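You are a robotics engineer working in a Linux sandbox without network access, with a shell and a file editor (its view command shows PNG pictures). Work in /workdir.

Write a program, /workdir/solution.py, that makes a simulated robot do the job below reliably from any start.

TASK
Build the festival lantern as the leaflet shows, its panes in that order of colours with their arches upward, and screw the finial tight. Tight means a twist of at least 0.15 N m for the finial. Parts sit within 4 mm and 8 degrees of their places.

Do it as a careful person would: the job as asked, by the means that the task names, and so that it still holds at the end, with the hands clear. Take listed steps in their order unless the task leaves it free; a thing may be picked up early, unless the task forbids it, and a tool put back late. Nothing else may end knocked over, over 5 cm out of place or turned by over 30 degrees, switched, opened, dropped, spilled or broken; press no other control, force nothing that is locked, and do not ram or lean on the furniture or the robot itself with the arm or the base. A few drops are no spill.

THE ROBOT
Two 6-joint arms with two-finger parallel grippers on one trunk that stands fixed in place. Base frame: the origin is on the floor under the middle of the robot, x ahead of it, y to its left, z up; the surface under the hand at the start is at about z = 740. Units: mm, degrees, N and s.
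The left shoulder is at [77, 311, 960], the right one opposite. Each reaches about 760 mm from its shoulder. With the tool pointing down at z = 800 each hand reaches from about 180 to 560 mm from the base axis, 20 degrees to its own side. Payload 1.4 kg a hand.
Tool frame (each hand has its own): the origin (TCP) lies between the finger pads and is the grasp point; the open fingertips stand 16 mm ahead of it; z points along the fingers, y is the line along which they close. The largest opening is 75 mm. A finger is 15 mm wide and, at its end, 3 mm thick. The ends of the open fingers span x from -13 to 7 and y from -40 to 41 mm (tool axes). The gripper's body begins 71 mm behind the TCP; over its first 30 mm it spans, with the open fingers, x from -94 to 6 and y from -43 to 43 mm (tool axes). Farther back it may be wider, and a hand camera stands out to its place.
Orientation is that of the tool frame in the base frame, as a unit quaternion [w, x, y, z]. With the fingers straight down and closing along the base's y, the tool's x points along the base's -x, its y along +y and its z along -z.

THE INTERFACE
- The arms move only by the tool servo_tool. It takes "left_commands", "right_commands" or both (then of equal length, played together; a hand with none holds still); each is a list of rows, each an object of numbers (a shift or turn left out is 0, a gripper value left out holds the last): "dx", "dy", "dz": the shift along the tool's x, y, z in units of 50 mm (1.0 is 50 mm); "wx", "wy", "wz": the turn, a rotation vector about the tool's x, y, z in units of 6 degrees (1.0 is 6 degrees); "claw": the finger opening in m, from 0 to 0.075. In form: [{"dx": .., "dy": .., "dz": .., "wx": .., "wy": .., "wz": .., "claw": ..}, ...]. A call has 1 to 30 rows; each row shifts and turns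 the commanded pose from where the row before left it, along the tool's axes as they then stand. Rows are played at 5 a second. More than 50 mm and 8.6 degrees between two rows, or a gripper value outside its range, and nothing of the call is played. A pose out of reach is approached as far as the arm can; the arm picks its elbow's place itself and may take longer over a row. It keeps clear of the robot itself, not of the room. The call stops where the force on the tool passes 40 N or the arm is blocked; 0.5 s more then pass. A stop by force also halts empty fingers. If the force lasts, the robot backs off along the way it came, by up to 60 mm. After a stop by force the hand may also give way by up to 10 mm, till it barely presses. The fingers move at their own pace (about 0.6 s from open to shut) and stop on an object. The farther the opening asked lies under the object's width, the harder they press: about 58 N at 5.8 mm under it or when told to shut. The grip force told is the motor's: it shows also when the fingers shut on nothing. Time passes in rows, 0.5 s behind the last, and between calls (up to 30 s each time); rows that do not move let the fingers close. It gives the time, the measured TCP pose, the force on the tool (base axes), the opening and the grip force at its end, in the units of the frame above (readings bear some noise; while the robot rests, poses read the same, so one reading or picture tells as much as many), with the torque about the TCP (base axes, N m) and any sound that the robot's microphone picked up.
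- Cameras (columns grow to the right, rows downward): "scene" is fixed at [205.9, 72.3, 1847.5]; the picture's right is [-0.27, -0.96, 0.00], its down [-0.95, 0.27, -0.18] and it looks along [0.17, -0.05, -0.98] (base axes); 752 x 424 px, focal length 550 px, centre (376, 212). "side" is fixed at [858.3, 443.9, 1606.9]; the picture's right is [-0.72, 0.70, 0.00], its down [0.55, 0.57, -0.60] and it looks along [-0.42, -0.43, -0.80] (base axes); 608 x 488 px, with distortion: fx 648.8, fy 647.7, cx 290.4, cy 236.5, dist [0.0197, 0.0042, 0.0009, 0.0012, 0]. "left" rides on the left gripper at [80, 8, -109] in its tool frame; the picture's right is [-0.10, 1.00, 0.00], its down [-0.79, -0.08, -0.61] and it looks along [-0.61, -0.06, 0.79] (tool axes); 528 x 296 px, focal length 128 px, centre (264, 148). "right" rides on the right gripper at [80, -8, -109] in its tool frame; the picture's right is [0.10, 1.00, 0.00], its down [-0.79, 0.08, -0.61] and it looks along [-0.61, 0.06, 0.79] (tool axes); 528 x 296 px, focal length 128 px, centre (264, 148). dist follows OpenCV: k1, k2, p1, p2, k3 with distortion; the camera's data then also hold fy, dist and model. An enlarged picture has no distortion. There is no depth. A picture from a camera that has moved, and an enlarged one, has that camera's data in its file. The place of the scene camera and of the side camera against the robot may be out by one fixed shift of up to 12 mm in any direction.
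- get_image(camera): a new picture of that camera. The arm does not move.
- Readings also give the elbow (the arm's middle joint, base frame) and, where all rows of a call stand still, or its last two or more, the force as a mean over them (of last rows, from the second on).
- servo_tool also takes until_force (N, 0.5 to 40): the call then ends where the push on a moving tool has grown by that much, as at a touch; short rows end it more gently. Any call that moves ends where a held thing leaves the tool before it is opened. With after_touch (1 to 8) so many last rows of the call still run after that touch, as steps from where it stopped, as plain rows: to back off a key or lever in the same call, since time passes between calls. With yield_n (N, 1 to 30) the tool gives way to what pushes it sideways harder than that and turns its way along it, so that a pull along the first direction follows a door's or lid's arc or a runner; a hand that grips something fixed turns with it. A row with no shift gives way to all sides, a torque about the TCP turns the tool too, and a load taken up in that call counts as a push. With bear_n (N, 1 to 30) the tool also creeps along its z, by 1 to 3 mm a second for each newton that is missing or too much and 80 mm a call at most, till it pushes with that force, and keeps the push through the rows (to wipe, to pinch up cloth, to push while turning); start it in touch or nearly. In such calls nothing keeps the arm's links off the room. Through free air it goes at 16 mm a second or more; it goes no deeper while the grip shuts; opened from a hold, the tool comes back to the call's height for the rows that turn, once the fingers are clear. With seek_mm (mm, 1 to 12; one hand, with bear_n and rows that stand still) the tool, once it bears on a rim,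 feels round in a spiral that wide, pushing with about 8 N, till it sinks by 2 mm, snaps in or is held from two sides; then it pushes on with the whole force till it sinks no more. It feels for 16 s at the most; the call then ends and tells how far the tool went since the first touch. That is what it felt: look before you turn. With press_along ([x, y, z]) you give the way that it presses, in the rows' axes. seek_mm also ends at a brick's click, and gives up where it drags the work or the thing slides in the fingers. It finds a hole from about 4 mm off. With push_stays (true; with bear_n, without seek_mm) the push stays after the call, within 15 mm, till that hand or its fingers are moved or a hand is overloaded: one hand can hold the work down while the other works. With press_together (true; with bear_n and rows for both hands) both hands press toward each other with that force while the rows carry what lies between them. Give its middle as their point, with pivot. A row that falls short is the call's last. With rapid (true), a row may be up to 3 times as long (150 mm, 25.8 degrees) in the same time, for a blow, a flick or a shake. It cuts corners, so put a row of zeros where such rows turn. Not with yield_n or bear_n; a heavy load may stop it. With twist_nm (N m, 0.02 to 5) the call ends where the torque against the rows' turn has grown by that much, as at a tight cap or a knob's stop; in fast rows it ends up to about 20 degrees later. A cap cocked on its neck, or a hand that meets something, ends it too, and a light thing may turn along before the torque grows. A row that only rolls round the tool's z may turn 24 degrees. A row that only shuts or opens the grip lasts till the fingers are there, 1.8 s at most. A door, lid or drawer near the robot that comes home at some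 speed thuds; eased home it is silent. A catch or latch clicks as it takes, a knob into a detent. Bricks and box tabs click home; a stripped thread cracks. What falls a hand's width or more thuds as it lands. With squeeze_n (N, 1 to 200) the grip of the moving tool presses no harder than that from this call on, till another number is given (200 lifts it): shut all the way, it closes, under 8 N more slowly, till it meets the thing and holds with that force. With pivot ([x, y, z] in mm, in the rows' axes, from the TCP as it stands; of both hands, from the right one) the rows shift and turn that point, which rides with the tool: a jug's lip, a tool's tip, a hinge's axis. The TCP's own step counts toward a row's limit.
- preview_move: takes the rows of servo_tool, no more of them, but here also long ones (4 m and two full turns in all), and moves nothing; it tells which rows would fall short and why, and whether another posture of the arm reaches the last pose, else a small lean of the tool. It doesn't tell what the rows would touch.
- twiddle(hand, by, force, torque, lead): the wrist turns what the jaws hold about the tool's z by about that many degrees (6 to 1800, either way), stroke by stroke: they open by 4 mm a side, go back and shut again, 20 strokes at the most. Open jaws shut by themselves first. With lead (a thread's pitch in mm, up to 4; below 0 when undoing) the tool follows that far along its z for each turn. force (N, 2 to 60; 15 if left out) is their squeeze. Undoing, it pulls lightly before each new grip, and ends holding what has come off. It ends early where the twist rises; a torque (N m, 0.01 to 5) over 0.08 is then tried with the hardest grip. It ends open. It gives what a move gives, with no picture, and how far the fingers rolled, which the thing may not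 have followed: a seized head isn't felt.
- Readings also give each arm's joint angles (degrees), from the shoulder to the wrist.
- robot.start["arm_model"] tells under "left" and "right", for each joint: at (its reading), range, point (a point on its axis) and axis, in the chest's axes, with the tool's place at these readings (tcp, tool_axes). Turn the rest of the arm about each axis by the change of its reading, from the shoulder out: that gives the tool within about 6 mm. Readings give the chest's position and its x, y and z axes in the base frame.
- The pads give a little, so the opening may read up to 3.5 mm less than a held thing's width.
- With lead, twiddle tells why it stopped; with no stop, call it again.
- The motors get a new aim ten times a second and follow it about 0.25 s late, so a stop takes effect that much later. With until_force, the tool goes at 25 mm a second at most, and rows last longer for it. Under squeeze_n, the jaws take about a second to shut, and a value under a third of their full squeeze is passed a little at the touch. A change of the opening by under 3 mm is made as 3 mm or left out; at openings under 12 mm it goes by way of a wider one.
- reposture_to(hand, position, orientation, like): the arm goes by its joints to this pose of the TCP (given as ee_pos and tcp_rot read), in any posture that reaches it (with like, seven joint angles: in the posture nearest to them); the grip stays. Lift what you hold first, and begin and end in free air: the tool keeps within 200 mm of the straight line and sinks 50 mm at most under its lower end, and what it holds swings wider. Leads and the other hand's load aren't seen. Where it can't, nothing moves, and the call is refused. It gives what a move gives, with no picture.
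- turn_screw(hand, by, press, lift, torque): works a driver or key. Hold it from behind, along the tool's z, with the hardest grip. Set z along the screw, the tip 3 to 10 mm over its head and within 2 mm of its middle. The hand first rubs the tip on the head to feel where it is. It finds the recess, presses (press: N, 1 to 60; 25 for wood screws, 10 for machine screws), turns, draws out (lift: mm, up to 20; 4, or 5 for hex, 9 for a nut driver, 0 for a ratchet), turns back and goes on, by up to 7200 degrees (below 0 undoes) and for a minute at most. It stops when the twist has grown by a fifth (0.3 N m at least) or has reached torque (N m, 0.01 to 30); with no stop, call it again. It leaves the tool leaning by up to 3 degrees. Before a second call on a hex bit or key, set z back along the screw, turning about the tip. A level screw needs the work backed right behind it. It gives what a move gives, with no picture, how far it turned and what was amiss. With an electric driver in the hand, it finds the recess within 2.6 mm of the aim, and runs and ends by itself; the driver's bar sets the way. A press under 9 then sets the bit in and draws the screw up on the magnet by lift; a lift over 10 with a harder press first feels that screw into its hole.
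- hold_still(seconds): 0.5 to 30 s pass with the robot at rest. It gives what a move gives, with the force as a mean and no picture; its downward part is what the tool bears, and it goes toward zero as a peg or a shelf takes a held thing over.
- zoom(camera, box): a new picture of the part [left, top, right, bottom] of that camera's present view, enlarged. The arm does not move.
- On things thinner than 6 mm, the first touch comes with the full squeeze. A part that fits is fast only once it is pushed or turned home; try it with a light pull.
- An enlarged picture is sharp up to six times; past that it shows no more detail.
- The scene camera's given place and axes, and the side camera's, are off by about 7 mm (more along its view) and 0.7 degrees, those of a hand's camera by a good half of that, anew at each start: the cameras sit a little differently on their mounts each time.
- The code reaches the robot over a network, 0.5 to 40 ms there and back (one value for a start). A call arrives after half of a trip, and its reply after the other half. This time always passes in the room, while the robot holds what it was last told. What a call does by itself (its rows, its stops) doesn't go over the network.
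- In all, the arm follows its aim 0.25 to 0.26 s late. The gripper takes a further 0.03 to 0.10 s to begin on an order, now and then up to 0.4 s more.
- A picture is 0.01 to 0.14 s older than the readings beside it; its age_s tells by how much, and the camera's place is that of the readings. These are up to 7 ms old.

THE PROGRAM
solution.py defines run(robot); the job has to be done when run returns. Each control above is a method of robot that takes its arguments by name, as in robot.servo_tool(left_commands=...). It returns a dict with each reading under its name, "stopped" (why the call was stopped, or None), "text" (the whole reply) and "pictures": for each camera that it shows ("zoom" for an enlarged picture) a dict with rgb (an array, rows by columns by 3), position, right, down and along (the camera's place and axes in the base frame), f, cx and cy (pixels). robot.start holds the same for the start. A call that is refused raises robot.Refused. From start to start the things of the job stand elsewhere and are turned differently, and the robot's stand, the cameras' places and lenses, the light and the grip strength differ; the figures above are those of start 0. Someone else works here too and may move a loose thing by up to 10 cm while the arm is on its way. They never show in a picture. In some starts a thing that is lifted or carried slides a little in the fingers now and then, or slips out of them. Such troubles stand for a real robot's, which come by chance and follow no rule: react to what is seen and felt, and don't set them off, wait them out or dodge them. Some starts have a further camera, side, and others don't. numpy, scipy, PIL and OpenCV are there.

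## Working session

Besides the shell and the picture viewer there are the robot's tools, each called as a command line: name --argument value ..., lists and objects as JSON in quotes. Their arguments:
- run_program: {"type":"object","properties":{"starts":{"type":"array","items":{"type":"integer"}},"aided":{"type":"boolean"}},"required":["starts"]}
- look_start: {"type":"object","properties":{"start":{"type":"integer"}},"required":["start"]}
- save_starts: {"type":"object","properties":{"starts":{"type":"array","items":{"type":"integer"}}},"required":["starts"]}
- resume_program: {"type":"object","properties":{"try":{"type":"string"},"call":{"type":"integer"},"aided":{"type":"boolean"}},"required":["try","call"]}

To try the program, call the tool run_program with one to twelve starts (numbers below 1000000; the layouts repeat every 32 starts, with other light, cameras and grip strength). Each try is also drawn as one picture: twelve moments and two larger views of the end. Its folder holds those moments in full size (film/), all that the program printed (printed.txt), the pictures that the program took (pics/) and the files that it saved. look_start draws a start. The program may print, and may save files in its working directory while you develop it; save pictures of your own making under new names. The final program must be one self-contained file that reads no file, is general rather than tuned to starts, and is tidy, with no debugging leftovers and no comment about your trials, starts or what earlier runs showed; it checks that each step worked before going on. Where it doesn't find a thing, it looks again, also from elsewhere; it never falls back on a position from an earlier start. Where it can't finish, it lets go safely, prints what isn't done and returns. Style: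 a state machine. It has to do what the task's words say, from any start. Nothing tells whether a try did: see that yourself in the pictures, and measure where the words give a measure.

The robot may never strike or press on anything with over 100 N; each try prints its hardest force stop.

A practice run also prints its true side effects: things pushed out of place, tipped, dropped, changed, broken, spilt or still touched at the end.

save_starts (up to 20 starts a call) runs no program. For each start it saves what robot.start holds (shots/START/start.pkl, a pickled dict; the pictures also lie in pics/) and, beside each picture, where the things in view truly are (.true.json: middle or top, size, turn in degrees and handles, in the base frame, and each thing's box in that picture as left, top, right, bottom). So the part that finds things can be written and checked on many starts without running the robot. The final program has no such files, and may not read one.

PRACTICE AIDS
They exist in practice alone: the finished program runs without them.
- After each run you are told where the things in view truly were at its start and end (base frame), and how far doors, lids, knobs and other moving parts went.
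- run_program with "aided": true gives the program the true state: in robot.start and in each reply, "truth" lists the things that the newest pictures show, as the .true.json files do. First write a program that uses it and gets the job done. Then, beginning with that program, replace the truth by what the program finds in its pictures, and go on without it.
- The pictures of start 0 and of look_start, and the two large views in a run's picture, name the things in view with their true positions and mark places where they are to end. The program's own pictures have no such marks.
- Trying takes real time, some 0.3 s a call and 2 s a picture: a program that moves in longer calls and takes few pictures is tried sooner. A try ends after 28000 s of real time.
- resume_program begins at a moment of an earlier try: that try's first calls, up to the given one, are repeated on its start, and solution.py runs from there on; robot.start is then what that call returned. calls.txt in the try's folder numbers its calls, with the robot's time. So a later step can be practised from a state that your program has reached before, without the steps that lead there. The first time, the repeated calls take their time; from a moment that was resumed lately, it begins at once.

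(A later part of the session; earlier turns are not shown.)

```bash
cd /workdir && cat src/g_find.py
```

```text
# ---------------------------------------------------------------------------- finding things

UPRIGHT, UPSIDE_DOWN, LYING, ON_EDGE = np.eye(3), turn([180, 0, 0]), turn([0, 90, 0]), turn([90, 0, 0])
RESTS = {   # the ways each part can lie on even ground
    'holder': [UPRIGHT, UPSIDE_DOWN, LYING], 'candle': [UPRIGHT, LYING], 'pillar': [LYING, UPRIGHT],
    'ring': [UPRIGHT, UPSIDE_DOWN], 'dome': [UPRIGHT, turn([0, 140, 0])], 'bead': [UPRIGHT, LYING, UPSIDE_DOWN],
    'finial': [UPRIGHT, LYING, turn([0, 121, 0])], **dict.fromkeys(PANE_COLOURS, [LYING, UPRIGHT, UPSIDE_DOWN, ON_EDGE]),
}
DIRECTIONS = np.array([polar(math.sqrt(1 - z * z), 137.508 * k, z) for k, z in enumerate(np.linspace(-0.993, 0.993, 140))])
RANDOM = np.random.default_rng(0)


class Part(Body):
    """A loose part. Its origin is in the middle of its underside."""

    def __init__(self, name, T=None, steady=False):
        super().__init__(name, SOLIDS[name], T)
        self.steady = steady    # in a stand or in the lantern, so that it can serve as a landmark
        self.known = steady     # seen from near by since it last came to rest
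        self.perched = False    # not lying as it would on even ground
        self.middle = self.solids[0].middle
        self.skin = np.concatenate([solid.skin(3.0) for solid in self.solids])
        self.radius = np.linalg.norm(self.skin - self.middle, axis=1).max()
        self.corners = self.skin[np.unique((self.skin @ DIRECTIONS.T).argmax(0))]
        self.half_width = self.skin[:, 1].max()
        self.blur = 0.35 / self.half_width
        self.flip = pose(2 * (51 * UP if name == 'pillar' else self.middle), UPSIDE_DOWN)   # changes its two ends over

    @property
    def centre(self):
        return carry(self.world, self.middle)

    @property
    def berth(self):
        """What a hand keeps clear of: its skin, but more round a pillar that stands loose in the lantern."""
        return self.skin + 1.5 * unit(self.skin * [1, 1, 0]) * (self.name == 'pillar' and self.parent is not None)

    def doubt(self, shift, tilt, spin=None, about=None):
        """A covariance of its pose, for shifts along the world's axes and turns about its middle or another point."""
        frame = pose(self.middle if about is None else about, self.world[:3, :3].T)
        return scatter(frame, np.r_[np.broadcast_to(shift, 3), tilt, tilt, tilt if spin is None else spin])

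    def doubt_in_hand(self, slide):
        """A covariance of its pose between two finger pads, where it can slide up or down and pivot."""
        play = 0.2 * slide
        return self.doubt((0, 0, slide), 0) + scatter(inverse(self.T) @ PADS, [play, 0.2, play, 0.3, 1.6 * slide, 0.3])

    def height_over_ground(self, T):
        points = carry(T, self.skin)
        return float((points[:, 2] - ground(points)).min())

    def slide_from(self, T):
        """How far its ends lie from where they would at another pose."""
        ends = [np.zeros(3), 2 * self.middle]
        return float(np.linalg.norm(carry(self.T, ends) - carry(T, ends), axis=1).max())

    def alike(self, A, B):
        """Whether it lies about the same way at two poses."""
        across = abs(A[:3, 0] @ B[:3, 0]) if self.name in PANE_COLOURS else 1.0
        return norm(carry(A - B, self.middle)) < 7 and min(A[:3, 2] @ B[:3, 2], across) > 0.94

    @staticmethod
    def pinched(T, nominal):
        """The pose nearest to T that flat pads allow a part which they could hold at a nominal pose; in the tool's frame."""
        nominal = inverse(PADS) @ nominal
        return PADS @ from_step(to_step(inverse(PADS) @ T @ inverse(nominal)) * [1, 0, 1, 0, 1, 0]) @ nominal

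    def level(self, within):
        """Sets it exactly as it would rest if it lies nearly so on even ground, and tells whether it does."""
        axis, points = self.T[:3, 2], carry(self.T, self.skin)
        if np.ptp(ground(points[points[:, 2] < points[:, 2].min() + 0.4 * self.radius])) > 0:
            return False
        for rest in sorted(RESTS[self.name], key=lambda rest: abs(math.acos(rest[2, 2]) - math.acos(np.clip(axis[2], -1, 1)))):
            goal = np.r_[unit(axis[:2]) * norm(rest[:2, 2]), rest[2, 2]]
            rotation = swing_onto(axis, goal) @ self.T[:3, :3]
            if self.name in PANE_COLOURS:
                rotation = swing_onto(rotation[:, 1], rotation[:, 1] * [1, 1, 0]) @ rotation
            if norm(turn_vector(rotation @ self.T[:3, :3].T)) < within:
                self.T = pose(self.centre - rotation @ self.middle, rotation)
                return True
        return False

    def guises(self):
        """Its pose, and for the bead and the ring also the one with its two ends changed over; the more upright first."""
        poses = [self.T] + [self.T @ self.flip] * (self.name in ('bead', 'ring'))
        return [T for T in poses if T[2, 2] > max(each[2, 2] for each in poses) - 1]

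    def land(self, eye):
        """Shifts it along the line of sight till it rests on the ground, for one picture tells little of distance."""
        sight = unit(self.centre - eye)
        self.T = shifted(self.T, sight * self.height_over_ground(self.T) / max(-sight[2], 0.5))

    def hang_by_its_end(self):
        """Lets it slide down in the hand till only its thin upper end is between the fingers."""
        hand = self.parent.world
        slide = carry(self.world, self.skin)[:, 2].max() - carry(hand, [0.8, 0, 16])[2] - 18
        self.T = inverse(hand) @ shifted(self.world, -slide * UP)

    def resting(self, place, rotation):
        """Its pose on the ground with its middle over this place, leaning on the mat's edge where it would."""
        beyond = np.r_[MAT_LOW - place[:2], place[:2] - MAT_HIGH]
        axis = [(0, -1, 0), (1, 0, 0), (0, 1, 0), (-1, 0, 0)][beyond.argmax()]
        poses = []
        for lean in (0, 5, 9, 14, 19, 25) if -3 < beyond.max() < self.radius else (0,):
            leaning = turn(np.multiply(axis, lean)) @ rotation
            T = pose(np.r_[place[:2], 0] - leaning @ self.middle, leaning)
            poses.append(shifted(T, -self.height_over_ground(T) * UP))
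        return min(poses, key=lambda T: carry(T, self.middle)[2])


def ground(points):
    """The height of the table, the mat or the lantern's base under each point."""
    flat = np.asarray(points)[..., :2]
    on_base = (np.abs(flat @ np.array([polar(1, angle)[:2] for angle in (0, 60, 120)]).T) < 76).all(-1)
    return np.where(on_base, FLOOR_Z, np.where(((flat > MAT_LOW) & (flat < MAT_HIGH)).all(-1), 0.0, TABLE_Z))


def find_board(view, height):
    """The board's pose in the frame of the view's camera, from the outline of its blue mat at about this height."""
    cell = 6.0
    x, y = np.mgrid[0:1000:cell, -900:900:cell]
    pixels = view.project(np.stack([x, y, np.full_like(x, height)], -1))
    blue = np.tanh(likelihood(view.colour(pixels), MATERIAL['mat']) - 1.0) * view.inside(pixels)
    best = (-np.inf, None)
    for yaw in range(-30, 31, 2):
        around = np.mgrid[-50:51, -90:91].transpose(1, 2, 0) * cell @ turn([0, 0, yaw])[:2, :2]
        beyond = np.maximum(MAT_LOW - around, around - MAT_HIGH).max(-1)
        shape = np.where(beyond < 0, 1.0, -1.0) * (np.abs(beyond) < 40)
        score = cv2.filter2D(blue.astype(np.float32), -1, shape.astype(np.float32), borderType=cv2.BORDER_CONSTANT)
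        i = np.unravel_index(score.argmax(), score.shape)
        best = max(best, (score[i], spun(yaw, (x[i], y[i], height))), key=lambda pair: pair[0])
    return best[1]


def find_leaflet(view):
    """The leaflet's pose, from its pale lower outline against the table."""
    outline = np.concatenate([np.linspace(a, b, 30) for a, b in (LEAFLET[:2], LEAFLET[[1, 2]], LEAFLET[[0, 3]])])
    outline = outline[outline[:, 2] < 200]
    inward = 7 * np.where(outline[:, 2:] == 0, unit(LEAFLET[3] - LEAFLET[0]), -np.sign(outline * [0, 1, 0]))
    places = np.mgrid[130:280:5, -150:151:6, TABLE_Z:TABLE_Z + 1].reshape(3, -1).T
    best = (-np.inf, None)
    for yaw in range(-22, 23, 2):
        pixels = [view.project(places[:, None] + carry(spun(yaw), outline + side * inward)) for side in (1, -1)]
        inner, outer = (np.tanh((view.colour(each) @ [-1, 1, 0] + 0.44) / 0.08) for each in pixels)
        score = ((inner - outer) * view.inside(pixels[0]) * view.inside(pixels[1])).sum(1)
        best = max(best, (score.max(), spun(yaw, places[score.argmax()])), key=lambda pair: pair[0])
    return best[1]


def window(view, centre, radius, cells):
    """A square grid of pixels over what lies within a radius of a point, and the size in mm of one of its cells there."""
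    far = max(carry(inverse(view.camera.world), centre)[2], radius)
    middle = view.project(centre)
    half = radius * view.f / far * math.hypot(1, norm(middle - view.centre) / view.f)
    steps = np.linspace(-half, half, cells)
    return middle + np.stack(np.meshgrid(steps, steps), -1), 2 * half / (cells - 1) * far / view.f


def evidence(views, part, others, cells=72, against=None):
    """How much of a part's area in the views (in mm²) looks like it rather than like what lies behind; and that area.

    If a material is given, only the area counts that has this material behind it.
    """
    good = area = 0.0
    for view in views:
        pixels, cell = window(view, part.centre, 1.12 * part.radius, cells)
        pixels = pixels[view.inside(pixels)]
        depth, material, _ = view.cast([part], pixels)
        pixels, material, depth = (each[np.isfinite(depth)] for each in (pixels, material, depth))
        behind_depth, behind, _ = view.cast(others, pixels)
        shows = (depth < behind_depth) & (behind == MATERIAL[against] if against else KIN[material] != KIN[behind])
        if shows.any():
            good += float(testimony(view.colour(pixels[shows][None])[0], material[shows], behind[shows]).sum()) * cell ** 2
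            area += int(shows.sum()) * cell ** 2
    return good, area


def borne_out(part, match, views, others):
    """Whether the views show a part where a match has put it: by its edges, or by fewer of them and its colours."""
    if match.shows(part):
        return True
    if part.name == 'bead':     # it may not stand out from the white leaflet, but on its stud it hides the gilt collar
        good, area = evidence(views, part, others, against='gilt')
        if good > 0.2 * max(area, 50.0):
            return True
    good, area = evidence(views, part, others)
    return match.support(part)[1] > 0.2 and good > 0.6 * max(area, 50.0)


def belied(part, view, others):
    """Whether a view shows the background where it ought to show a part."""
    sight = part.centre - view.camera.world[:3, 3]
    if part.name in PANE_COLOURS and abs(unit(sight) @ part.world[:3, 0]) < 0.4:    # glare takes its colour away
        return False
    good, area = evidence([view], part, others, 40)
    return area > max(700.0, 120 * (norm(sight) / view.f) ** 2) and good < (0 if part.name == 'pillar' else -0.3) * area


def find_bearings(view, scene, marks, hand, doubt):
    """Moves a hand till the marks fit the view of its camera; from several first guesses if it may be far off."""
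    pixels = math.sqrt(np.trace(doubt[:3, :3])) + 3 * math.sqrt(np.trace(doubt[3:, 3:]))
    searches, start, outcomes = [each for each in (24, 16, 10, 6) if each < 3 * pixels] + [4], hand.T, []
    for shift in [np.zeros(3)] + [polar(25, angle) for angle in range(0, 360, 60) if pixels > 25]:
        hand.T = shifted(start, shift)
        outcomes.append((Match([view], scene, {hand: doubt}, searches, marks).support()[0], hand.T))
    hand.T = max(outcomes, key=lambda outcome: outcome[0])[1]


def blame(view, scene, marks, suspects):
    """Moves that one of some bodies, each with how far it may be off, by which the marks fit a view best; or none."""
    def fit():
        slack = {body: np.multiply(doubt, 0.04) for body, doubt in suspects.items()}
        return Match([view], scene, slack, [4], marks).support()[0], [body.T for body in suspects]

    def restore(poses):
        for body, T in zip(suspects, poses):
            body.T = T

    start = [body.T for body in suspects]
    outcomes = [(1.1 * fit()[0] + 5, start)]
    for body, doubt in suspects.items():
        restore(start)
        Match([view], scene, {body: doubt}, [24, 16, 10, 6, 4], marks)
        outcomes.append(fit())
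    restore(max(outcomes, key=lambda outcome: outcome[0])[1])


def likely_places(view, part, others):
    """Places on the table where a view has the part's colours and the other models do not explain them."""
    cell = 3.0
    x, y = np.mgrid[-240:340:cell, -700:600:cell]
    points = np.stack([x, y, ground(np.stack([x, y], -1)) + 8.0], -1)
    pixels = view.project(points)
    shows = view.inside(pixels)
    if not shows.any():
        return []
    behind, colour = view.cast(others, pixels[shows])[1], view.colour(pixels)[shows]
    materials = {int(material) for solid in part.solids for material in solid.material} - {MATERIAL['finger'], MATERIAL['bore']}
    gain = np.zeros(x.shape, np.float32)
    gain[shows] = np.max([testimony(colour, material, behind) for material in materials], 0) * (behind != MATERIAL['other'])
    spot, around = (cv2.GaussianBlur(np.maximum(gain, 0), (0, 0), size * part.radius / cell) for size in (0.45, 1.3))
    gain = spot - around
    places = []
    while len(places) < 4 and gain.max() > 0.03:
        i = np.unravel_index(gain.argmax(), gain.shape)
        places.append((float(gain[i]), points[i]))
        gain[np.hypot(x - x[i], y - y[i]) < 1.3 * part.radius] = 0
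    return places


@functools.cache
def aspects(name):
    """For each of the DIRECTIONS: points that show on a part from there, their materials, and the area that they cover."""
    part, found = Part(name), []
    square = 2 * (np.outer(np.arange(2500) + 0.5, [0.7548777, 0.5698403]) % 1) - 1
    for direction in DIRECTIONS:
        eye = part.middle + 600 * direction
        rays = unit(part.middle + part.radius * square @ swing_onto(UP, direction)[:, :2].T - eye)
        depth, material, _ = cast([part], eye, rays)
        hits = np.flatnonzero(np.isfinite(depth))
        i = np.resize(hits, 96)
        found.append((eye + depth[i, None] * rays[i], material[i], 4 * part.radius ** 2 * len(hits) / len(rays)))
    return [np.array(each) for each in zip(*found)]


class Clues:
    """How far the colours round a place in a view speak for each material of a part, rather than for the other things."""

    CELLS = 120

    def __init__(self, view, part, others, place, reach):
        self.view, self.part, self.eye = view, part, view.camera.world[:3, 3]
        self.far = norm(place - self.eye)
        pixels, _ = window(view, place, reach, self.CELLS)
        self.corner, self.cell = pixels[0, 0], pixels[0, 1, 0] - pixels[0, 0, 0]
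        self.depth, behind = (each.reshape(self.CELLS, -1) for each in view.cast(others, pixels.reshape(-1, 2))[:2])
        colour, shows = view.colour(pixels), view.inside(pixels)
        shows[[0, -1]] = shows[:, [0, -1]] = False
        self.votes = np.zeros((len(MATERIAL), self.CELLS, self.CELLS))
        for material in np.unique(aspects(part.name)[1]):
            self.votes[material] = cv2.GaussianBlur(testimony(colour, material, behind), (0, 0), 0.6) * shows

    def score(self, poses):
        """For each of many poses, the area (in mm²) that speaks for it less the area that speaks against it."""
        points, materials, areas = aspects(self.part.name)
        eyes = np.einsum('nji,nj->ni', poses[:, :3, :3], self.eye - poses[:, :3, 3]) - self.part.middle
        k = (eyes @ DIRECTIONS.T).argmax(1)
        points = carry_each(poses, points[k])
        column, row = np.clip(np.rint((self.view.project(points) - self.corner) / self.cell), 0, self.CELLS - 1).astype(int).T
        shows = np.linalg.norm(points - self.eye, axis=2) < self.depth[row.T, column.T] + 2
        return (self.votes[materials[k], row.T, column.T] * shows).mean(1) * areas[k] * self.far ** 2 / (eyes ** 2).sum(1)


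def varied(poses, doubt, count):
    """So many poses at random round each of these, with this covariance."""
    steps = RANDOM.multivariate_normal(np.zeros(6), doubt, len(poses) * count)
    return np.repeat(poses, count, 0) @ poses_of(steps[:, :3], turns_of(steps[:, 3:]))


def heights(part, poses):
    """How high a part is over the ground at each of many poses."""
    corners = carry_each(poses, part.corners)
    return (corners[..., 2] - ground(corners)).min(1)


def climb(clues, part, poses, doubt, flips=False):
    """Varies the most promising of many poses till they suit the clues. Gives the best few that differ, with their scores."""
    def scores(poses):
        height = heights(part, poses) * (part.parent is None)
        afloat = np.maximum(height, 0) * (len(clues) > 1)
        poses[:, 2, 3] += afloat - height
        return sum(each.score(poses) for each in clues) / len(clues) * (1 - np.minimum(afloat, 12) / 120)

    score = scores(poses)
    for k, share in enumerate(np.geomspace(1, 0.1, 14)):
        best = np.argsort(-score)[:64]
        poses = poses[best]
        if flips and k == 6:
            poses[40:] = poses[:24] @ part.flip
        tries = varied(poses, share ** 2 * doubt, 12)
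        tries[::12] = poses
        score = scores(tries).reshape(-1, 12)
        poses, score = tries[12 * np.arange(len(poses)) + score.argmax(1)], score.max(1)
    found = []
    for i in np.argsort(-score)[:40]:
        if score[i] > 0.7 * score.max() > 0 and not any(part.alike(poses[i], T) for _, T in found):
            found.append((float(score[i]), poses[i]))
    return found[:5]


def likely_poses(views, part, others, place, spread, guesses=()):
    """The poses, with their scores, in which a part may rest within spread of a place; then the best for each rest."""
    def strewn(rotations):
        poses = poses_of(place + RANDOM.normal(0, spread / 2, (len(rotations), 3)) - rotations @ part.middle, rotations)
        poses[:, 2, 3] -= heights(part, poses)
        return poses

    clues = [Clues(view, part, others, place, part.radius + 1.3 * spread) for view in views]
    rests, shift = RESTS[part.name], 1.5 + part.radius / 18
    level = [strewn(turns_of(RANDOM.uniform(0, 360, (700, 1)) * UP) @ rest) for rest in rests]
    doubt = scatter(pose(part.middle), [shift] * 3 + [10] * 3)
    poses = level + [strewn(Rotation.from_quat(RANDOM.normal(size=(1500, 4))).as_matrix())]
    poses += [guesses, varied(np.array(guesses), doubt, 200)] if len(guesses) else []
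    found = climb(clues, part, np.concatenate(poses), doubt, True)
    for rest, poses in zip(rests, level) if len(views) > 1 else ():
        best = climb(clues, part, poses, scatter(pose(part.middle, rest.T), [shift, shift, 0.01, 0.01, 0.01, 10]))[:1]
        found += [each for each in best if not any(part.alike(each[1], T) for _, T in found)]
    return found


def settle(views, part, others, loose=()):
    """Matches a resting part to views, freely and then as on even ground. Keeps the better; gives how well it is borne out."""
    def match(shift, tilt, searches):
        if grounded:
            part.land(views[0].camera.world[:3, 3])
        free = {part: part.doubt(shift, tilt, 8), **{view.camera: [0.5, 0.5, 0.5, 0.1, 0.1, 0.1] for view in loose}}
        return Match(views, others + [part], free, searches, [part] + others[:4] * bool(loose), 3.0)

    def score(match):
        (good, area), edges = evidence(views, part, others, 110), match.support(part, 2.0)[1]
        share = 0.2 if edges > 0.52 and len(views) > 1 else 0.35    # deep shade leaves edges, but little colour
        least = max(share * area, min(0.25 * part.radius, 0.6 * part.half_width) * part.radius)
        unusual = part.T[2, 2] < {'holder': 0.8, 'pillar': -0.8}.get(part.name, -2)
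        return good * math.sqrt(edges) * (good > least and edges > 0.35) * (0.8 if unusual else 1.0)

    grounded = len(views) == 1 and part.height_over_ground(part.T) < 4
    match((3, 3, 2), 6, [10, 7])
    best = (score(match((2, 2, 1.5), 5, [5, 4])), part.T, True)
    if part.level(45 if grounded else 8) and (grounded or abs(part.height_over_ground(part.T)) < 4):
        match((2, 2, 0.5), 0.2, [7, 5])
        best = max(best, (1.12 * score(match((1, 1, 0.3), 0.2, [4])), part.T, False), key=lambda each: each[0])
    return best


def keep_best(part, candidates, others, spots=()):
    """Gives a part the best of some poses, each with the views that suggest it. Tells whether any is borne out.

    A pose in which it sits at one of the spots is the more likely for that.
    """
    best = (0.0, part.T, part.perched)
    for views, part.T in candidates:
        score, part.T, perched = settle(views, part, others, views[1:])
        score *= 1.25 if any(spot.holds(part) for spot in spots) else 1.0
        best = max(best, (score, part.T, perched), key=lambda each: each[0])
    _, part.T, part.perched = best
    part.T = part.guises()[0]
    return best[0] > 0


def tell_ends_apart(views, pillar, others):
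    """Puts a lying pillar that way round in which the edges of its two pins fit the views best."""
    def fit(T):
        pillar.T = T
        match = Match(views, others + [pillar], {pillar: pillar.doubt(0.5, 0.5)}, [4, 4], [pillar], 1.5)
        scores = [score for edges in match.edges
                  for score in (edges.weight / (1 + (edges.misses() / 0.7) ** 2))[np.abs(edges.local[:, 2] - 51) > 40]]
        return sum(scores) / max(len(scores), 1)

    pillar.T = max(pillar.T, pillar.T @ pillar.flip, key=fit)


def find_near(views, part, others, spots=()):
    """Works out how a part rests near where it is thought to be, from views of that place. Tells whether it is there."""
    guesses = [part.T] + [spot.nearest(part) for spot in spots]
    poses = likely_poses(views, part, others, part.centre, 22, guesses)
    found = keep_best(part, [(views, T) for T in guesses + [T for _, T in poses]], others, spots)
    if found and part.name == 'pillar' and abs(part.T[2, 2]) < 0.9:
        tell_ends_apart(views, part, others)
    return found


def find_part(views, part, others, ruled_out=()):
    """Searches views of the table for a part, except at some places. Sets its pose and tells whether it was found."""
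    places, poses = list(ruled_out), []
    likely = [each for view in views for each in likely_places(view, part, others)]
    for _, place in sorted(likely, key=lambda each: -each[0]):
        if len(places) < 6 + len(ruled_out) and all(norm((place - other)[:2]) > 0.6 * part.radius for other in places):
            places.append(place)
            view = min(views, key=lambda view: np.abs(view.project(place) / view.size - 0.5).max())
            poses += [(score, [view], T) for score, T in likely_poses([view], part, others, place, 0.3 * part.radius + 4)[:3]]
    return keep_best(part, [each[1:] for each in sorted(poses, key=lambda each: -each[0])[:8]], others)


def find_in_hand(views, part, others, before):
    """Works out how a part has slid in the fingers since it had a pose there. Tells whether the views bear that out."""
    hand, guesses = part.parent.world, [part.T]
    poses = varied(np.array([hand @ before]), part.doubt_in_hand(9), 1500)
    clues = [Clues(view, part, others, part.centre, part.radius + 25) for view in views]
    guesses += [part.pinched(inverse(hand) @ T, before) for _, T in climb(clues, part, poses, part.doubt_in_hand(3))]
    best = (0.0, guesses[0])
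    for T in guesses:
        part.T = T
        count, edges = Match(views, others + [part], {part: part.doubt_in_hand(3)}, [11, 7, 4], [part]).support(within=2.0)
        good, area = evidence(views, part, others)
        if good > 0.35 * area and edges > 0.4 and count > 10:
            best = max(best, (good * edges * (1.15 if T is guesses[0] else 1), part.T), key=lambda pair: pair[0])
    part.T = best[1]
    return best[0] > 0
```

```bash
cd /workdir && cat src/e_kit.py src/i_room.py src/a_head.py
```

```text
# ---------------------------------------------------------------------------- the kit and the hands

TABLE_Z, TABLE_LOW, TABLE_HIGH = -9.0, (-230.0, -750.0), (420.0, 480.0)
WALL_Y = -706.0     # the table stands against a wall at its right end
LEAFLET = np.array([(0, -211, 0), (0, 211, 0), (130, 211, 268), (130, -211, 268)], float)   # about the middle of its foot
MAT_LOW, MAT_HIGH = np.array([-200.0, -410.0]), np.array([120.0, 410.0])
FLOOR_Z, RIM_Z = 16.0, 28.0     # the top of the lantern's base, and of its sockets and rails
SOCKET_RADIUS = 66.0
SLOT_RADIUS = SOCKET_RADIUS * math.cos(math.pi / 6)
PILLAR_STANDS = [pose((x, y, 0)) for x in (-100, -25, 50) for y in (145, 200)]
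PANE_STANDS = [pose((x, y, 0)) for x in (-100, -25, 50) for y in (272, 352)]
PANE_COLOURS = ('green', 'blue', 'pink')    # as on the leaflet: from the back round to the left, twice


def rail(T, profile, material, faces=()):
    """A bar along y beside a pane's foot, with this profile of (x, z)."""
    return Hull(carry(T, [(x, y, z) for x, z in profile for y in (-22.6, 22.6)]), material, faces)


def fixtures():
    """The table, the board, the lantern's base and the stands."""
    tops = [(UP, 'wood')] + [(polar(1, angle, 0.85), 'wood') for angle in range(0, 360, 60)]
    base = [Hull(hexagon(76.2, 0) + hexagon(76.2, 14.1) + hexagon(74.6, FLOOR_Z), 'wood side', tops),
            Lathe([(26.4, FLOOR_Z, 'brass side'), (26.4, 20.4, 'brass'), (23.8, 20.4, 'brass side'), (23.8, FLOOR_Z, '')])]
    for angle in range(0, 360, 60):
        base.append(Lathe([(8.5, FLOOR_Z, 'brass side'), (8.5, RIM_Z, 'brass'), (5.8, RIM_Z, 'brass'),
                           (4.8, RIM_Z - 1, 'brass side'), (4.8, FLOOR_Z, '')], polar(SOCKET_RADIUS, angle + 30)))
        for side in (0, 180):
            T = spun(angle + side, polar(SLOT_RADIUS, angle))
            profile = [(2.25, FLOOR_Z), (5.65, FLOOR_Z), (5.65, RIM_Z), (3.65, RIM_Z), (2.25, RIM_Z - 1.4)]
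            base.append(rail(T, profile, 'brass side', [(UP, 'brass'), (T[:3, :3] @ [-1, 0, 1], 'brass')]))
    stands = [Lathe([(9.45, 0, 'stand'), (9.45, 11.8, 'stand'), (5, 11.8, 'stand'), (5, 0, '')], T[:3, 3])
              for T in PILLAR_STANDS]
    stands += [rail(T @ spun(side), [(2.4, 0), (5.3, 0), (5.3, 11), (2.4, 11)], 'stand')
               for T in PANE_STANDS for side in (0, 180)]
    return [Body('table', [Hull(box((*TABLE_LOW, -40), (*TABLE_HIGH, TABLE_Z)), 'table')]),
            Body('board', [Hull(box((*MAT_LOW, TABLE_Z), (*MAT_HIGH, 0)), 'board', [(UP, 'mat')])]),
            Body('base', base), Body('stands', stands)]


def pane_solids(colour):
    arch = [(18, 15.5), (18, 60), (15, 69), (0, 79.5)]
    window = [(x, side * y, z) for x in (-2.05, 2.05) for side in (-1, 1) for y, z in arch]
    return [Hull(box((-2, -23.5, 0), (2, 23.5, 86)), colour, [((1, 0, 0), 'frame'), ((-1, 0, 0), 'frame')]),
            Hull(window, colour)]


SOLIDS = {
    'holder': [Lathe([(0, 0, 'gilt'), (22.5, 0, 'outer gilt'), (23, 0.5, 'outer gilt'), (23, 15.2, 'gilt'),
                      (22.4, 15.8, 'gilt'), (20.4, 15.8, 'gilt'), (19.5, 14.9, 'inner gilt'), (19.5, 8.3, 'gilt'),
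                      (0, 8.3, '')])],
    'candle': [Lathe([(0, 0, 'wax'), (19, 0, 'wax'), (19, 29.8, 'wax'), (18.1, 30.7, 'wax'), (1.5, 30.7, 'flame'),
                      (4.5, 38.5, 'flame'), (3.6, 45, 'flame'), (0, 52, '')])],
    'pillar': [Lathe([(0, 0, 'gilt'), (3.4, 0, 'gilt'), (4.5, 2.5, 'gilt'), (4.5, 12, 'wood side'), (7.2, 12, 'wood side'),
                      (7.2, 14.5, 'frame'), (7.2, 19, 'wood side'), (7.2, 83, 'frame'), (7.2, 87.5, 'wood side'),
                      (7.2, 90, 'wood side'), (3.9, 90, 'gilt'), (3.9, 100, 'gilt'), (0.8, 106, 'gilt'), (0, 106, '')])],
    'ring': [Hull(hexagon(71, 0) + hexagon(71, 12), 'wood side', [(UP, 'wood'), (-UP, 'wood')],
                  [(0, 0, 45.8)] + [(*polar(SOCKET_RADIUS, 30 + 60 * k)[:2], 4.5) for k in range(6)])],
    'dome': [Lathe([(0, 0, 'gilt'), (44, 0, 'gilt'), (44, 7.2, 'gilt'), (52, 7.2, 'gilt'), (52, 10, 'gilt'), (47.6, 10, 'red')]
                   + [(47.6 * math.cos(a), 16 + 36.8 * math.sin(a), 'red') for a in np.linspace(0.02, 1.25, 8)]
                   + [(11.2, 51.9, 'gilt'), (11.2, 54.6, 'gilt'), (8.8, 54.6, 'gilt'), (8.8, 68, 'gilt'),
                      (2.9, 68, 'gilt'), (2.9, 88, 'gilt'), (1.5, 90, 'gilt'), (0, 90, '')])],
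    'bead': [Lathe([(3.5, 1.2, 'bead'), (4.8, 0, 'bead'), (9.1, 0, 'bead'), (12.6, 3, 'bead'), (12.6, 11.3, 'bead'),
                    (9.1, 14.3, 'bead'), (4.8, 14.3, 'bead'), (3.5, 13.1, 'finger'), (3.5, 1.2, '')])],
    'finial': [Lathe([(0, 12, 'bore'), (3.3, 12, 'bore'), (3.3, 0, 'gilt'), (10, 0, 'gilt'), (12.75, 2.2, 'gilt'),
                      (12.75, 14, 'gilt'), (6, 20.3, 'gilt'), (0.9, 34, 'gilt'), (0, 34, '')])],
    **{colour: pane_solids(colour) for colour in PANE_COLOURS},
}

PADS = pose((0.8, 0, 12))   # where the fingers take things, in the tool's frame
FINGER = ((16, -5, 6.7, 2.7), (-11.8, -26.1, 7.4, 7.1), (-44.5, -62, 7, 21.2), (-60, -94, 7, 27))  # z, x, x, thickness


@functools.cache
def hand_solids(gap):
    """The fingers at this opening, the gripper's body and the wrist, in the tool's frame."""
    solids = [Hull(box((-94, -45, -101), (7, 45, -60)), 'finger'), Hull(box((-80, -36, -200), (-10, 36, -101)), 'finger')]
    for side in (1, -1):
        rings = [[(x, side * (gap / 2 + y), z) for x in (low, high) for y in (0, thick)] for z, low, high, thick in FINGER]
        solids += [Hull(a + b, 'finger') for a, b in zip(rings, rings[1:])]
    return solids


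CAMERA_SOLIDS = [Hull(box((-12, -12, -27), (12, 12, -3)), 'finger'),     # its case and its stalk, in its own frame
                 Hull(np.r_[box((-6, -10, -21), (6, -10, -9)), box((-6, -85, 20), (6, -85, 32))], 'finger')]


# ---------------------------------------------------------------------------- what is in the way

class Bulk:
    """The room that a hand takes up at one opening, with what it holds, in the tool's frame."""

    def __init__(self, hulls):
        self.skin = np.concatenate([hull.skin(7.0) for hull in hulls])
        self.low, self.high = self.skin.min(0), self.skin.max(0)
        self.hulls = hulls

    @staticmethod
    @functools.cache
    def of_hand(gap):
        camera = box((70, -25, -140), (108, 25, -102))
        stalk = Hull(np.r_[camera, box((-20, -20, -150), (-10, 20, -105))], 'finger')
        heel = Hull(box((-98, -27 - gap / 2, -70), (-66, 27 + gap / 2, -50)), 'finger')
        return Bulk(hand_solids(gap) + [stalk, heel])

    @staticmethod
    def of_load(part):
        low, high = part.skin.min(0), part.skin.max(0)
        if part.name in PANE_COLOURS:
            corners = box(low, high)
        else:
            corners = [polar(1.035 * high[1], angle, z) for angle in range(0, 360, 30) for z in (low[2], high[2])]
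        return Bulk([Hull(carry(part.T, corners), 'other')])

    def distance(self, points, limit):
        points = points[((points > self.low - limit) & (points < self.high + limit)).all(1)]
        return min([limit] + [distance_to(hull, points) for hull in self.hulls])


def distance_to(hull, points):
    return (hull.planes[:, :3] @ points.T + hull.planes[:, 3:]).max(0).min(initial=np.inf)


class Room:
    """The things round the robot, as far as they are known."""

    FAR = 25.0

    def __init__(self, board, leaflet):
        self.fixtures, self.parts = fixtures(), []
        self.mishaps = []   # poses of a hand in which something has gone wrong
        _, mat, self.base, stands = self.fixtures
        self.fittings, self.stands = (np.concatenate([solid.skin(3.0) for solid in solids])
                                      for solids in (self.base.solids[1:], stands.solids))
        table = box((-400, -1000, -60), (600, 1000, TABLE_Z))
        self.leaflet = Body('leaflet', [Hull(np.r_[LEAFLET, LEAFLET * [0, 1, 0] + [150, 0, 0]], 'other')], leaflet)
        leaflet = carry(leaflet, (self.leaflet.solids[0].corners - [75, 0, 0]) * [1.12, 1.02, 1.1] + [75, 0, 0])
        chest = carry(inverse(board), box((-100, -450, 600), (163, 450, 853)))
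        self.floors = [Hull(table, 'table'), mat.solids[0]]
        column = np.array([polar(67, angle, z) for angle in range(0, 360, 30) for z in (600, 1000)])
        shoulders = [carry(inverse(board), column + [60, y, 0]) for y in (-300, 300)]
        wall = box((-900, WALL_Y - 200, -100), (900, WALL_Y, 1200))
        self.walls = [Hull(corners, 'other') for corners in [leaflet, chest, wall] + shoulders]

    def scene(self, *without):
        return self.fixtures + [self.leaflet] + [part for part in self.parts if part not in without]

    def mishaps_near(self, tools):
        """How often something has gone wrong with a hand in about this pose, or in each of many."""
        return sum((np.abs(tools[..., :3, 3] - T[:3, 3]).max(-1) < 45) & ((tools[..., :3, :3] * T[:3, :3]).sum((-2, -1)) > 2.93)
                   for T in self.mishaps)

    def obstacles(self, *without):
        parts = [part for part in self.parts if part not in without and (part.parent is None or part.rides_on(self.base))]
        berths = [carry(part.world, part.berth) for part in parts]
        return np.concatenate([self.stands, carry(self.base.T, self.fittings)] + berths)

    def clearance(self, arm, joints, bulks, obstacles):
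        """How far a hand, its load and its wrist are from the ground, and from all other things."""
        T, links = arm.bones(joints)
        skin = carry(T, np.concatenate([bulk.skin for bulk in bulks]))
        obstacles = obstacles[np.abs(obstacles - T[:3, 3]).max(1) < 330]
        local = carry(inverse(T), obstacles)
        high = obstacles[obstacles[:, 2] > links[:, 2].min() - 70][::3]
        around = [bulk.distance(local, self.FAR) for bulk in bulks]
        around += [min(distance_to(wall, skin) - 4, distance_to(wall, links) - 42) for wall in self.walls]
        around.append(np.linalg.norm(high[:, None] - links, axis=2).min(initial=np.inf) - 42)
        below = [distance_to(floor, skin) for floor in self.floors]
        below.append(distance_to(self.base.solids[0], carry(inverse(self.base.T), skin)))
        return min(self.FAR, *below), min(around)
"""Builds the festival lantern: holder, candle, pillars, panes, roof ring, dome, bead, finial.

Every part has a small solid model. The models are matched to the edges in the pictures, which
tells where the hands, the board and the parts truly are. A planner picks hand, grip and way for
each part, and a state machine fetches, fits and checks the parts in the leaflet's order.

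Lengths are in mm and angles in degrees, unless a name says otherwise. Poses are 4 x 4 matrices.
The world frame is the board's: its origin is on the mat under the middle of the lantern.
"""
import contextlib
import copy
import dataclasses
import enum
import functools
import itertools
import math

import cv2
import numpy as np
from scipy.spatial import ConvexHull, KDTree
from scipy.spatial.transform import Rotation
```

```bash
cd /workdir && sed -n 1,430p src/k_job.py
```

```text
# ---------------------------------------------------------------------------- the job

class State(enum.Enum):
    (SURVEY, CHOOSE, EXAMINE, PLAN, FETCH, CARRY, FIT, RELEASE, CHECK, THREAD, TUG, REACH, REGRIP, RUN_DOWN, TIGHTEN,
     RECOVER, SEARCH, NUDGE, FINISH, GIVE_UP, END) = range(21)


@dataclasses.dataclass(eq=False)
class Step:
    """What the leaflet asks for at one spot, and the part that sits there."""
    name: str
    spot: Spot
    part: Part = None
    delays: int = 0     # how often it has been left for later

    @property
    def turn(self):
        """Sorts the steps as the leaflet does, and among pillars or panes puts those last that have been left."""
        kind = 'pane' if self.name in PANE_COLOURS else self.name
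        return ('holder', 'candle', 'pillar', 'pane', 'ring', 'dome', 'bead', 'finial').index(kind), self.delays


def leaflet(room, shoulder):
    """The steps in the leaflet's order. Among pillars and among panes, those farthest from a shoulder come first."""
    def far_first(steps):
        return sorted(steps, key=lambda step: -norm(step.spot.T[:2, 3] - shoulder[:2]))

    base, kit = room.base, {part.name: part for part in room.parts}
    pillars = [Step('pillar', Spot(pose(polar(SOCKET_RADIUS, angle, FLOOR_Z)), 12, 0.2, base)) for angle in range(30, 360, 60)]
    panes = [Step(PANE_COLOURS[angle // 60 % 3], Spot(spun(angle, polar(SLOT_RADIUS, angle, FLOOR_Z)), 12, 0.4, base,
                                                      [[15 * UP, polar(aside, angle, 19)] for aside in (18, -18)]))
             for angle in range(0, 360, 60)]
    return [Step('holder', Spot(pose(FLOOR_Z * UP), 4.4, 0.5, base)),
            Step('candle', Spot(pose(8 * UP), 8, 0.5, kit['holder'])),
            *far_first(pillars), *far_first(panes),
            Step('ring', Spot(pose(106 * UP), 16, 1.5, base)),
            Step('dome', Spot(pose(5 * UP), 7, 1.2, kit['ring'])),
            Step('bead', Spot(pose(68 * UP), 22, 0.4, kit['dome'])),
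            Step('finial', Spot(pose(88.6 * UP), 0, 0.3, kit['dome']))]


class Job:
    LOOSE = ('dome', 'ring', 'candle', 'holder', 'bead', 'finial')
    PATIENCE = 14   # how many setbacks one step may have
    SEATED = 82.5   # the finial's height on the dome when it is down on the bead
    TIGHT = 0.24    # N m: what the leaflet asks for, and a share for the joints' friction
    LIGHT_PUSH, FIRM_PUSH = 6.0, 22.0   # N: they keep the dome from turning along with the finial
    LOOSE_HOLD = 3.0    # N: in this squeeze a pane can swing upright between the pads
    SEEMING_LEAN = 0.007    # how far an upright pillar seems to lean toward the camera right over it
    SEAT_PUSH = 1.2     # N: it keeps a pillar down in its socket while the fingers let go

    def __init__(self, robot):
        self.robot = robot
        self.arms = [Arm(robot, side) for side in ('left', 'right')]
        self.overhead = Eye(robot, 'scene')
        self.room = self.steps = self.step = self.part = None
        self.arm = self.witness = None          # the arm that works, and the other one if it looks on
        self.take = self.put = self.asides = None
        self.doubtful, self.blanks = [], []     # parts that have to be looked for, and places where one was not found
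        self.setbacks = self.misfits = self.progress = 0
        self.hold = self.ends = None            # how the hand holds the finial, and how far it can swing round it
        self.angle, self.trim, self.heights, self.dragged = 0.0, np.zeros(3), [], False

    def run(self, state=State.SURVEY):
        last_resort = {State.GIVE_UP: State.FINISH, State.FINISH: State.END}
        while state is not State.END:
            if self.setbacks > self.PATIENCE and state not in last_resort:
                state = State.GIVE_UP
            try:
                state = getattr(self, state.name.lower())()
            except (Setback, self.robot.Refused, ArithmeticError, ValueError) as setback:
                print(f'Setback: {setback}')
                self.setbacks += 1
                state = last_resort.get(state, State.RECOVER)

    # looking

    def scene(self, *without):
        return self.room.scene(*without) + [body for arm in self.arms for body in (arm.tool, arm.eye.body)]

    def onlookers(self, arm, point):
        """The arms whose cameras have a near view of a point: this one, and the other if it watches the lantern."""
        return [arm] + [self.witness] * (self.witness not in (None, arm) and norm(point[:2]) < 130)

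    def observe(self, arm, focus, radius, parts=None, coarse=False, wobble=1.0):
        """Looks through the hands' cameras, and corrects the poses of the hands and of some parts."""
        parts, base = parts or {}, self.room.base
        doubt, scene, onlookers = arm.doubt(wobble), self.scene(), self.onlookers(arm, focus)
        marks = self.room.fixtures + [part for part in self.room.parts if part.steady and part not in parts]
        views = [arm.eye.look()] + [each.eye.zoom(focus, radius) for each in onlookers]
        find_bearings(views[0], scene, marks, arm.tool, doubt)
        if coarse:
            Match(views[1:], scene, parts, [20, 14, 9], list(parts), 4.0)
        match = Match(views[:1], scene, {base: [1, 1, 0.01, 0.01, 0.01, 1]}, [4], [base])
        if match.support()[1] < 0.6 and match.count() > 10:
            blame(views[0], scene, marks, {base: [15, 15, 0.01, 0.01, 0.01, 8], arm.tool: [5, 5, 5, 1, 1, 1]})
        free = {arm.tool: doubt, base: [0.5, 0.5, 0.01, 0.01, 0.01, 0.3], **parts}
        free.update({each.tool: [0.2, 0.2, 0.2, 0.04, 0.04, 0.04] for each in onlookers[1:]})
        match = Match(views, scene, free, [7, 5, 4], marks + list(parts))
        arm.learn(arm.tool.T, match.doubt(arm.tool))
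        return views, match

    def calibrate(self, arm):
        """Finds where a hand's camera sits, from the fingertips, and gets a first idea of the arm's faults."""
        posts, looks = (((370, 200, 960), 25, 0), ((400, 130, 930), 35, 25), ((380, 200, 920), 15, -20)), 0
        for k, (place, tilt, swing) in enumerate(posts * 4):
            elsewhere = RANDOM.uniform(-12, 12, 3) * min(k // 3 + self.setbacks, 4)
            self.travel(arm, self.posture(arm, place + elsewhere, tilt, swing), 50)
            if arm.ready or arm.find_fingertips():
                looks += self.observe(arm, np.zeros(3), 110)[1].support()[1] > 0.7
            if looks == len(posts):
                return
        if not looks:
            arm.forget()
            raise Setback(f'the {arm.side} camera does not show the fingers and the board')

    def sight(self, part, shift):
        """Looks at a resting part that may be off by so much."""
        if part.steady:
            doubt = part.doubt((0.25, 0.25, 0.1), 0.6, about=np.zeros(3))
        elif part.perched:
            doubt = part.doubt((shift, shift, 0.4), 0.6, 1.5)
        else:
            doubt = part.doubt((shift, shift, 0.25), 0.15, 2 * shift)
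        views, match = self.observe(self.arm, part.centre, part.radius + 22 + 3 * shift, {part: doubt}, shift >= 3)
        others = self.scene(part)
        glimpsed = shift <= 1 and match.support(part)[1] > 0.2     # so near, the fingers hide and shade it
        if belied(part, views[1], others) if part.steady else not (glimpsed or borne_out(part, match, views[1:], others)):
            raise Setback(f'the {part.name} is not where it was')

    def watch(self, wobble=1.0):
        """Looks at the part in the hand, and at what it goes onto. Gives its shift from its seat."""
        arm, part, bearer, before = self.arm, self.part, self.put.spot.parent, self.part.T
        onlookers, near = self.onlookers(arm, part.centre), norm(part.world[:3, 3] - self.put.seat[:3, 3]) < 60
        parts = {part: part.doubt_in_hand(1.2 * len(onlookers))}
        while isinstance(bearer, Part) and near:
            parts[bearer] = bearer.doubt((0.7, 0.7, 0.1), 0.1)
            bearer = bearer.parent
        _, match = self.observe(arm, part.world[:3, 3], max(40, 0.8 * part.radius + 15), parts, wobble=wobble)
        if not arm.grips(self.put.grip.width, np.inf):
            raise Setback(f'the {part.name} has left the fingers')
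        edge_on = part.name in PANE_COLOURS and self.put.grip.width < 10 and len(onlookers) == 1
        faint = edge_on or part.name == 'bead' or match.count(part) < 12
        if not faint and (match.support(part)[1] < 0.6 or part.slide_from(before) > 2):
            views = [each.eye.zoom(part.centre, part.radius + 25) for each in onlookers]
            if not find_in_hand(views, part, self.scene(part), before):
                part.T = before
                if near and (self.put.spot.mouth or self.put.spot.parent):
                    self.misfits += 1
                    raise Setback(f'the {part.name} is not to be seen in the hand')
            if part.slide_from(before) > 7:
                raise Setback(f'the {part.name} has slid in the fingers')
        return part.world[:3, 3] - self.put.seat[:3, 3]

    def lift(self):
        """How high the highest point of the held part's foot is over its seat."""
        height = self.watch(2)[2]
        return height + self.part.half_width * norm(np.cross(self.part.world[:3, 2], self.put.seat[:3, 2]))

    def take_stock(self, view):
        """Notes the parts that a view does not show where they ought to be, as far as a hand can still get at them."""
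        roofed = any(step.part for step in self.steps if step.name == 'ring')
        for part in self.room.parts:
            covered = (roofed and part.parent) or any(other.parent is part for other in self.room.parts)
            if not covered and part not in self.doubtful + [self.part] and belied(part, view, self.scene(part)):
                self.doubtful.append(part)

    def overview(self):
        """Enlarged pictures of the table from above, with the arms out of the way."""
        for arm in self.arms:
            self.park(arm)
        self.overhead.look()
        middles = (-40, 230), (-40, -60), (-40, -350), (190, -350), (190, 150), (-40, -560), (-40, 460)
        return [self.overhead.zoom((x, y, 20), 215) for x, y in middles]

    def vantages(self):
        """Further sets of pictures of the table, from the hands' cameras in one place after another."""
        for arm, place in itertools.product(self.arms[::-1], ((430, 130, 1020), (450, 400, 1000), (300, 150, 1020))):
            self.employ(arm)
            self.travel(arm, self.posture(arm, place, 15), 75)
            self.observe(arm, np.zeros(3), 110, wobble=3)
            x, y, _ = arm.eye.body.world[:3, 3]
            yield [arm.eye.zoom((x + ahead, y + aside, 0), 130) for ahead in (20, 220) for aside in (-110, 110)]

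    def locate(self, part, overview):
        """Searches the whole table for a part."""
        ruled_out = [a for a, b in itertools.combinations(self.blanks, 2) if norm(a - b) < 15]
        for views in itertools.chain([overview], self.vantages()):
            if find_part(views, part, self.scene(part), ruled_out):
                return
        self.blanks = []
        self.setbacks += 4
        raise Setback(f'the {part.name} is not to be seen')

    # moving

    def posture(self, arm, place, tilt, swing=0):
        """The joint angles for a place in the robot's frame (on the arm's own side), with the hand tilted outward."""
        place = np.multiply(place, [1, arm.outward, 1])
        rotation = turn([0, 0, heading(place - arm.linkage.root) - swing * arm.outward]) @ DOWN @ turn([0, -tilt, 0])
        return arm.linkage.solve(pose(place, rotation)) + arm.faults[:6]

    def partner(self, arm):
        return self.arms[arm is self.arms[0]]

    def travel(self, arm, joints, gap=None):
        try:
            way = route(self.room, arm, joints, arm.gap if gap is None else max(gap, arm.gap))
            if arm is self.arm and self.witness and arm.distance(way, self.witness) < ELBOW_ROOM:
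                self.park(self.witness)
            arm.follow(way, gap)
        except Setback:
            self.room.mishaps.append(arm.pose_at(joints))
            raise

    def park(self, arm):
        to_the_wall = np.inf if arm.side == 'left' else -WALL_Y - arm.board[1, 3]
        joints = self.posture(arm, (190, min(500, to_the_wall - 180), 1000), 0)
        if arm is self.witness:
            self.witness = None
        if np.abs(joints - arm.joints).max() > 6:
            self.travel(arm, joints)

    def employ(self, arm):
        """Makes an arm the one that works."""
        for each in self.arms:
            if not each.ready:
                self.park(self.partner(each))
                self.calibrate(each)
        if arm is not self.arm:
            self.park(self.partner(arm))
            self.arm, self.witness = arm, None

    def post_witness(self):
        """Brings the other hand's camera to where it sees the work from the side."""
        other, spot = self.partner(self.arm), self.put.spot
        posted = self.witness and not spot.edge_on_from(other.eye.body.world[:3, 3])
        joints = None if posted else lookout(self.room, other, self.arm, spot)
        if joints is not None:
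            self.witness = None
            self.travel(other, joints, 75)
            for wobble in (3, 1):
                self.observe(other, np.zeros(3), 110, wobble=wobble)
            self.witness = other

    def bring(self, shift, free=True, push=0.0):
        """Moves the held part to a shift from its seat. The hand turns only where that is worth it."""
        arm, goal = self.arm, shifted(self.put.seat, shift)
        turned = goal @ inverse(self.part.T)
        if not free or apart(goal, self.part.world)[1] < 0.8 or arm.line(turned, 4)[1]:
            turned = shifted(arm.tool.T, (goal - self.part.world)[:3, 3])
        arm.glide(turned, 4, free, push)

    def steer(self, shift, within):
        """Brings the held part to a shift from its seat, and corrects it by sight."""
        off = np.zeros(3)
        for k in range(7):
            self.bring(shift + 0.3 * off * (k > 1))
            off = self.watch(2) - shift
            landed = not self.put.spot.mouth and shift[2] + off[2] < 0.5    # the finial would now drag the dome along
            if landed or (norm(off[:2]) < within and abs(off[2]) < 2):
                break

    def restance(self, stance, spot, grip=None):
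        stance = Planner(self.room, self.arms, self.part, True).stance(stance.arm, grip or stance.grip, spot)
        if not stance:
            raise Setback(f'the hand has no room for the {self.part.name}')
        return stance

    def source(self, part):
        """The spot that a part is taken from."""
        for spot in (step.spot for step in self.steps if step.name == part.name):
            if norm(part.world[:3, 3] - spot.world[:3, 3]) < spot.mouth + 5:
                return Spot(part.world, spot.mouth, ways=spot.ways if spot.slot else None)
        standing = part.name in PANE_COLOURS + ('pillar',) and part.world[2, 2] > 0.9
        return Spot(part.world, 12 * standing, swivels=part.name == 'pillar' and abs(part.world[2, 2]) < 0.5)

    def holding(self):
        """The grip as it truly is."""
        return dataclasses.replace(self.put.grip, T=inverse(self.part.T))

    def book(self, spot):
        """Notes that the part sits at a spot."""
        part = self.part
        part.T = spot.nearest(part)
        doubt = part.doubt((spot.play, spot.play, 0.1), 2 if part.name in PANE_COLOURS else 0.15, 1, np.zeros(3))
        views, _ = self.observe(self.arm, part.centre, part.radius + 20, {part: doubt})
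        part.steady, part.known, part.perched = True, True, False
        part.attach(spot.parent)
        for step in self.steps:
            if step.spot is spot:
                step.part = part
        self.take_stock(views[0])

    def unbook(self, part):
        """Notes that it is no longer sure where a part is."""
        part.attach(None)
        part.steady = part.known = False
        for step in self.steps:
            if step.part is part:
                step.part = None

    def open_spots(self, part):
        """The spots in the lantern and the stands that would take a part."""
        return [step.spot for step in self.steps if step.name == part.name and not step.part] + free_stands(self.room, part)

    # the states

    def survey(self):
        eye, seen = self.overhead, self.overhead.body.T
        eye.body.T = inverse(find_board(eye.look(), 749)) @ seen
        self.settle_board(seen)
        views = self.overview()
        Match([eye.wide], self.room.scene(), {eye.body: [25, 25, 25, 1.5, 1.5, 1.5]}, [14, 8, 5])
        Match(views, self.room.scene(), {eye.body: [10, 10, 10, 0.6, 0.6, 0.6]}, [6, 4])
        self.settle_board(seen)
        for T in PANE_STANDS:
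            panes = [Part(colour, T, True) for colour in PANE_COLOURS]
            self.room.parts.append(max(panes, key=lambda pane: evidence(views[:1], pane, self.room.fixtures)[0]))
        loose = [Part(name) for name in self.LOOSE]
        for part in loose:
            if find_part(views, part, self.scene()):
                self.room.parts.append(part)
        for part in loose:
            if part not in self.room.parts:
                self.locate(part, [])
                self.room.parts.append(part)
        self.steps = leaflet(self.room, carry(self.arms[0].foot, self.arms[0].linkage.root))
        return State.CHOOSE

    def settle_board(self, seen):
        board = seen @ inverse(self.overhead.body.T)
        board = spun(heading(board[:3, 0]), board[:3, 3])
        self.room = Room(board, find_leaflet(self.overhead.wide))
        self.room.parts = [Part('pillar', T, True) for T in PILLAR_STANDS]
        for arm in self.arms:
            arm.board = board
            arm.locate()

    def choose(self):
        if self.doubtful:
            self.part = self.doubtful.pop(0)
            return State.EXAMINE
        done = sum(step.part is not None for step in self.steps)
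        if done > self.progress:
            self.progress, self.setbacks = done, max(0, self.setbacks - 5)
        step = min((step for step in self.steps if step.part is None), key=lambda step: step.turn, default=None)
        if step is not self.step:
            self.step, self.part, self.take, self.misfits = step, None, None, 0
            self.asides, self.room.mishaps = itertools.cycle((0, 0, 1.2, -1.2, 2.2, -2.2)), []
        return State.PLAN if step else State.FINISH

    def examine(self):
        """Works out from two sides how the part lies."""
        part, views, from_aside = self.part, [], []
        self.unbook(part)
        place = part.centre
        arms = sorted(self.arms, key=lambda arm: norm(carry(arm.foot, arm.linkage.root) - place) - 70 * (arm is self.arm))
        arm, posts = max(((arm, viewpoints(self.room, arm, part)) for arm in arms), key=lambda pair: len(pair[1]))
        self.employ(arm)
        for joints in sorted(posts, key=lambda joints: np.abs(joints - arm.joints).max()):
            self.travel(arm, joints)
            wide, near, *from_aside = self.observe(arm, place, part.radius + 32, wobble=2)[0]
            self.take_stock(wide)
            views.append(near.kept())
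        views += [view.kept() for view in from_aside]
        spots = [spot for spot in self.open_spots(part) if norm(carry(spot.world, part.middle) - place) < 45]
        if not (views and find_near(views, part, self.room.scene(part), spots)):
            self.blanks.append(place)
            self.setbacks += 1
            return State.SEARCH
        part.known, self.blanks = True, []
        for spot in spots:
            if spot.holds(part):
                self.book(spot)
        if part.name == self.step.name == 'finial' and norm((part.world - self.step.spot.world)[:3, 3] * [2, 2, 1]) < 9:
            part.attach(self.step.spot.parent)
            return State.REACH
        return State.CHOOSE

    def plan(self):
        goal = self.step.spot
        if self.arm and self.arm.load:
            held = dataclasses.replace(self.put, grip=self.holding(), cost=0.0)
            _, _, put = Planner(self.room, self.arms, self.part, True).next_move([held], goal, self.misfits < 2)
            if not put:
                raise Setback(f'the {self.part.name} cannot be put anywhere as it is held')
            self.put = put
            return State.CARRY
        used = [step.part for step in self.steps]
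        parts = sorted((part for part in self.room.parts if part.name == self.step.name and part not in used),
                       key=lambda part: part.known + part.steady * (1000 + part.T[0, 3] + 0.1 * part.T[1, 3]))
        if not parts[0].known:
            self.part = parts[0]
            return State.EXAMINE
        best = (np.inf, None, None)
        for k, part in enumerate(part for part in parts if part.known):
            if best[1] and (k > 1 or not self.part.steady):
                break
            for part.T in part.guises():
                planner = Planner(self.room, self.arms, part)
                move = planner.next_move(planner.takes(self.source(part)), goal)
                if move[0] < best[0] - 1:
                    best, self.part, guise = move, part, part.T
        if best[0] > 3 * DETOUR:
            self.step.delays += 1
            if self.step.delays == 1:
                return State.CHOOSE
            for twin in self.steps:     # a slot that both hands reach can pass its pane on and be filled again
                if twin.name == self.step.name in PANE_COLOURS and twin.part and not twin.delays:
                    planner = Planner(self.room, self.arms, twin.part)
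                    move = planner.link(planner.takes(self.source(twin.part)), goal, best[0] - DETOUR)
                    if move[1]:
                        best, self.part, guise = move, twin.part, twin.part.T
        if not best[1]:
            self.part = parts[0]
            return State.NUDGE
        _, self.take, self.put = best
        self.part.T, self.misfits = guise, 0
        return State.FETCH

    def fetch(self):
        arm, part, grip, self.hold = self.take.arm, self.part, self.take.grip, None
        self.employ(arm)
        near = arm.joints_for(shifted(self.take.tool, self.take.back))
        above = raised(arm, near, 40)
        self.travel(arm, near if above is None else above, self.take.opening)
        self.sight(part, 5 if part.steady else 3)
```

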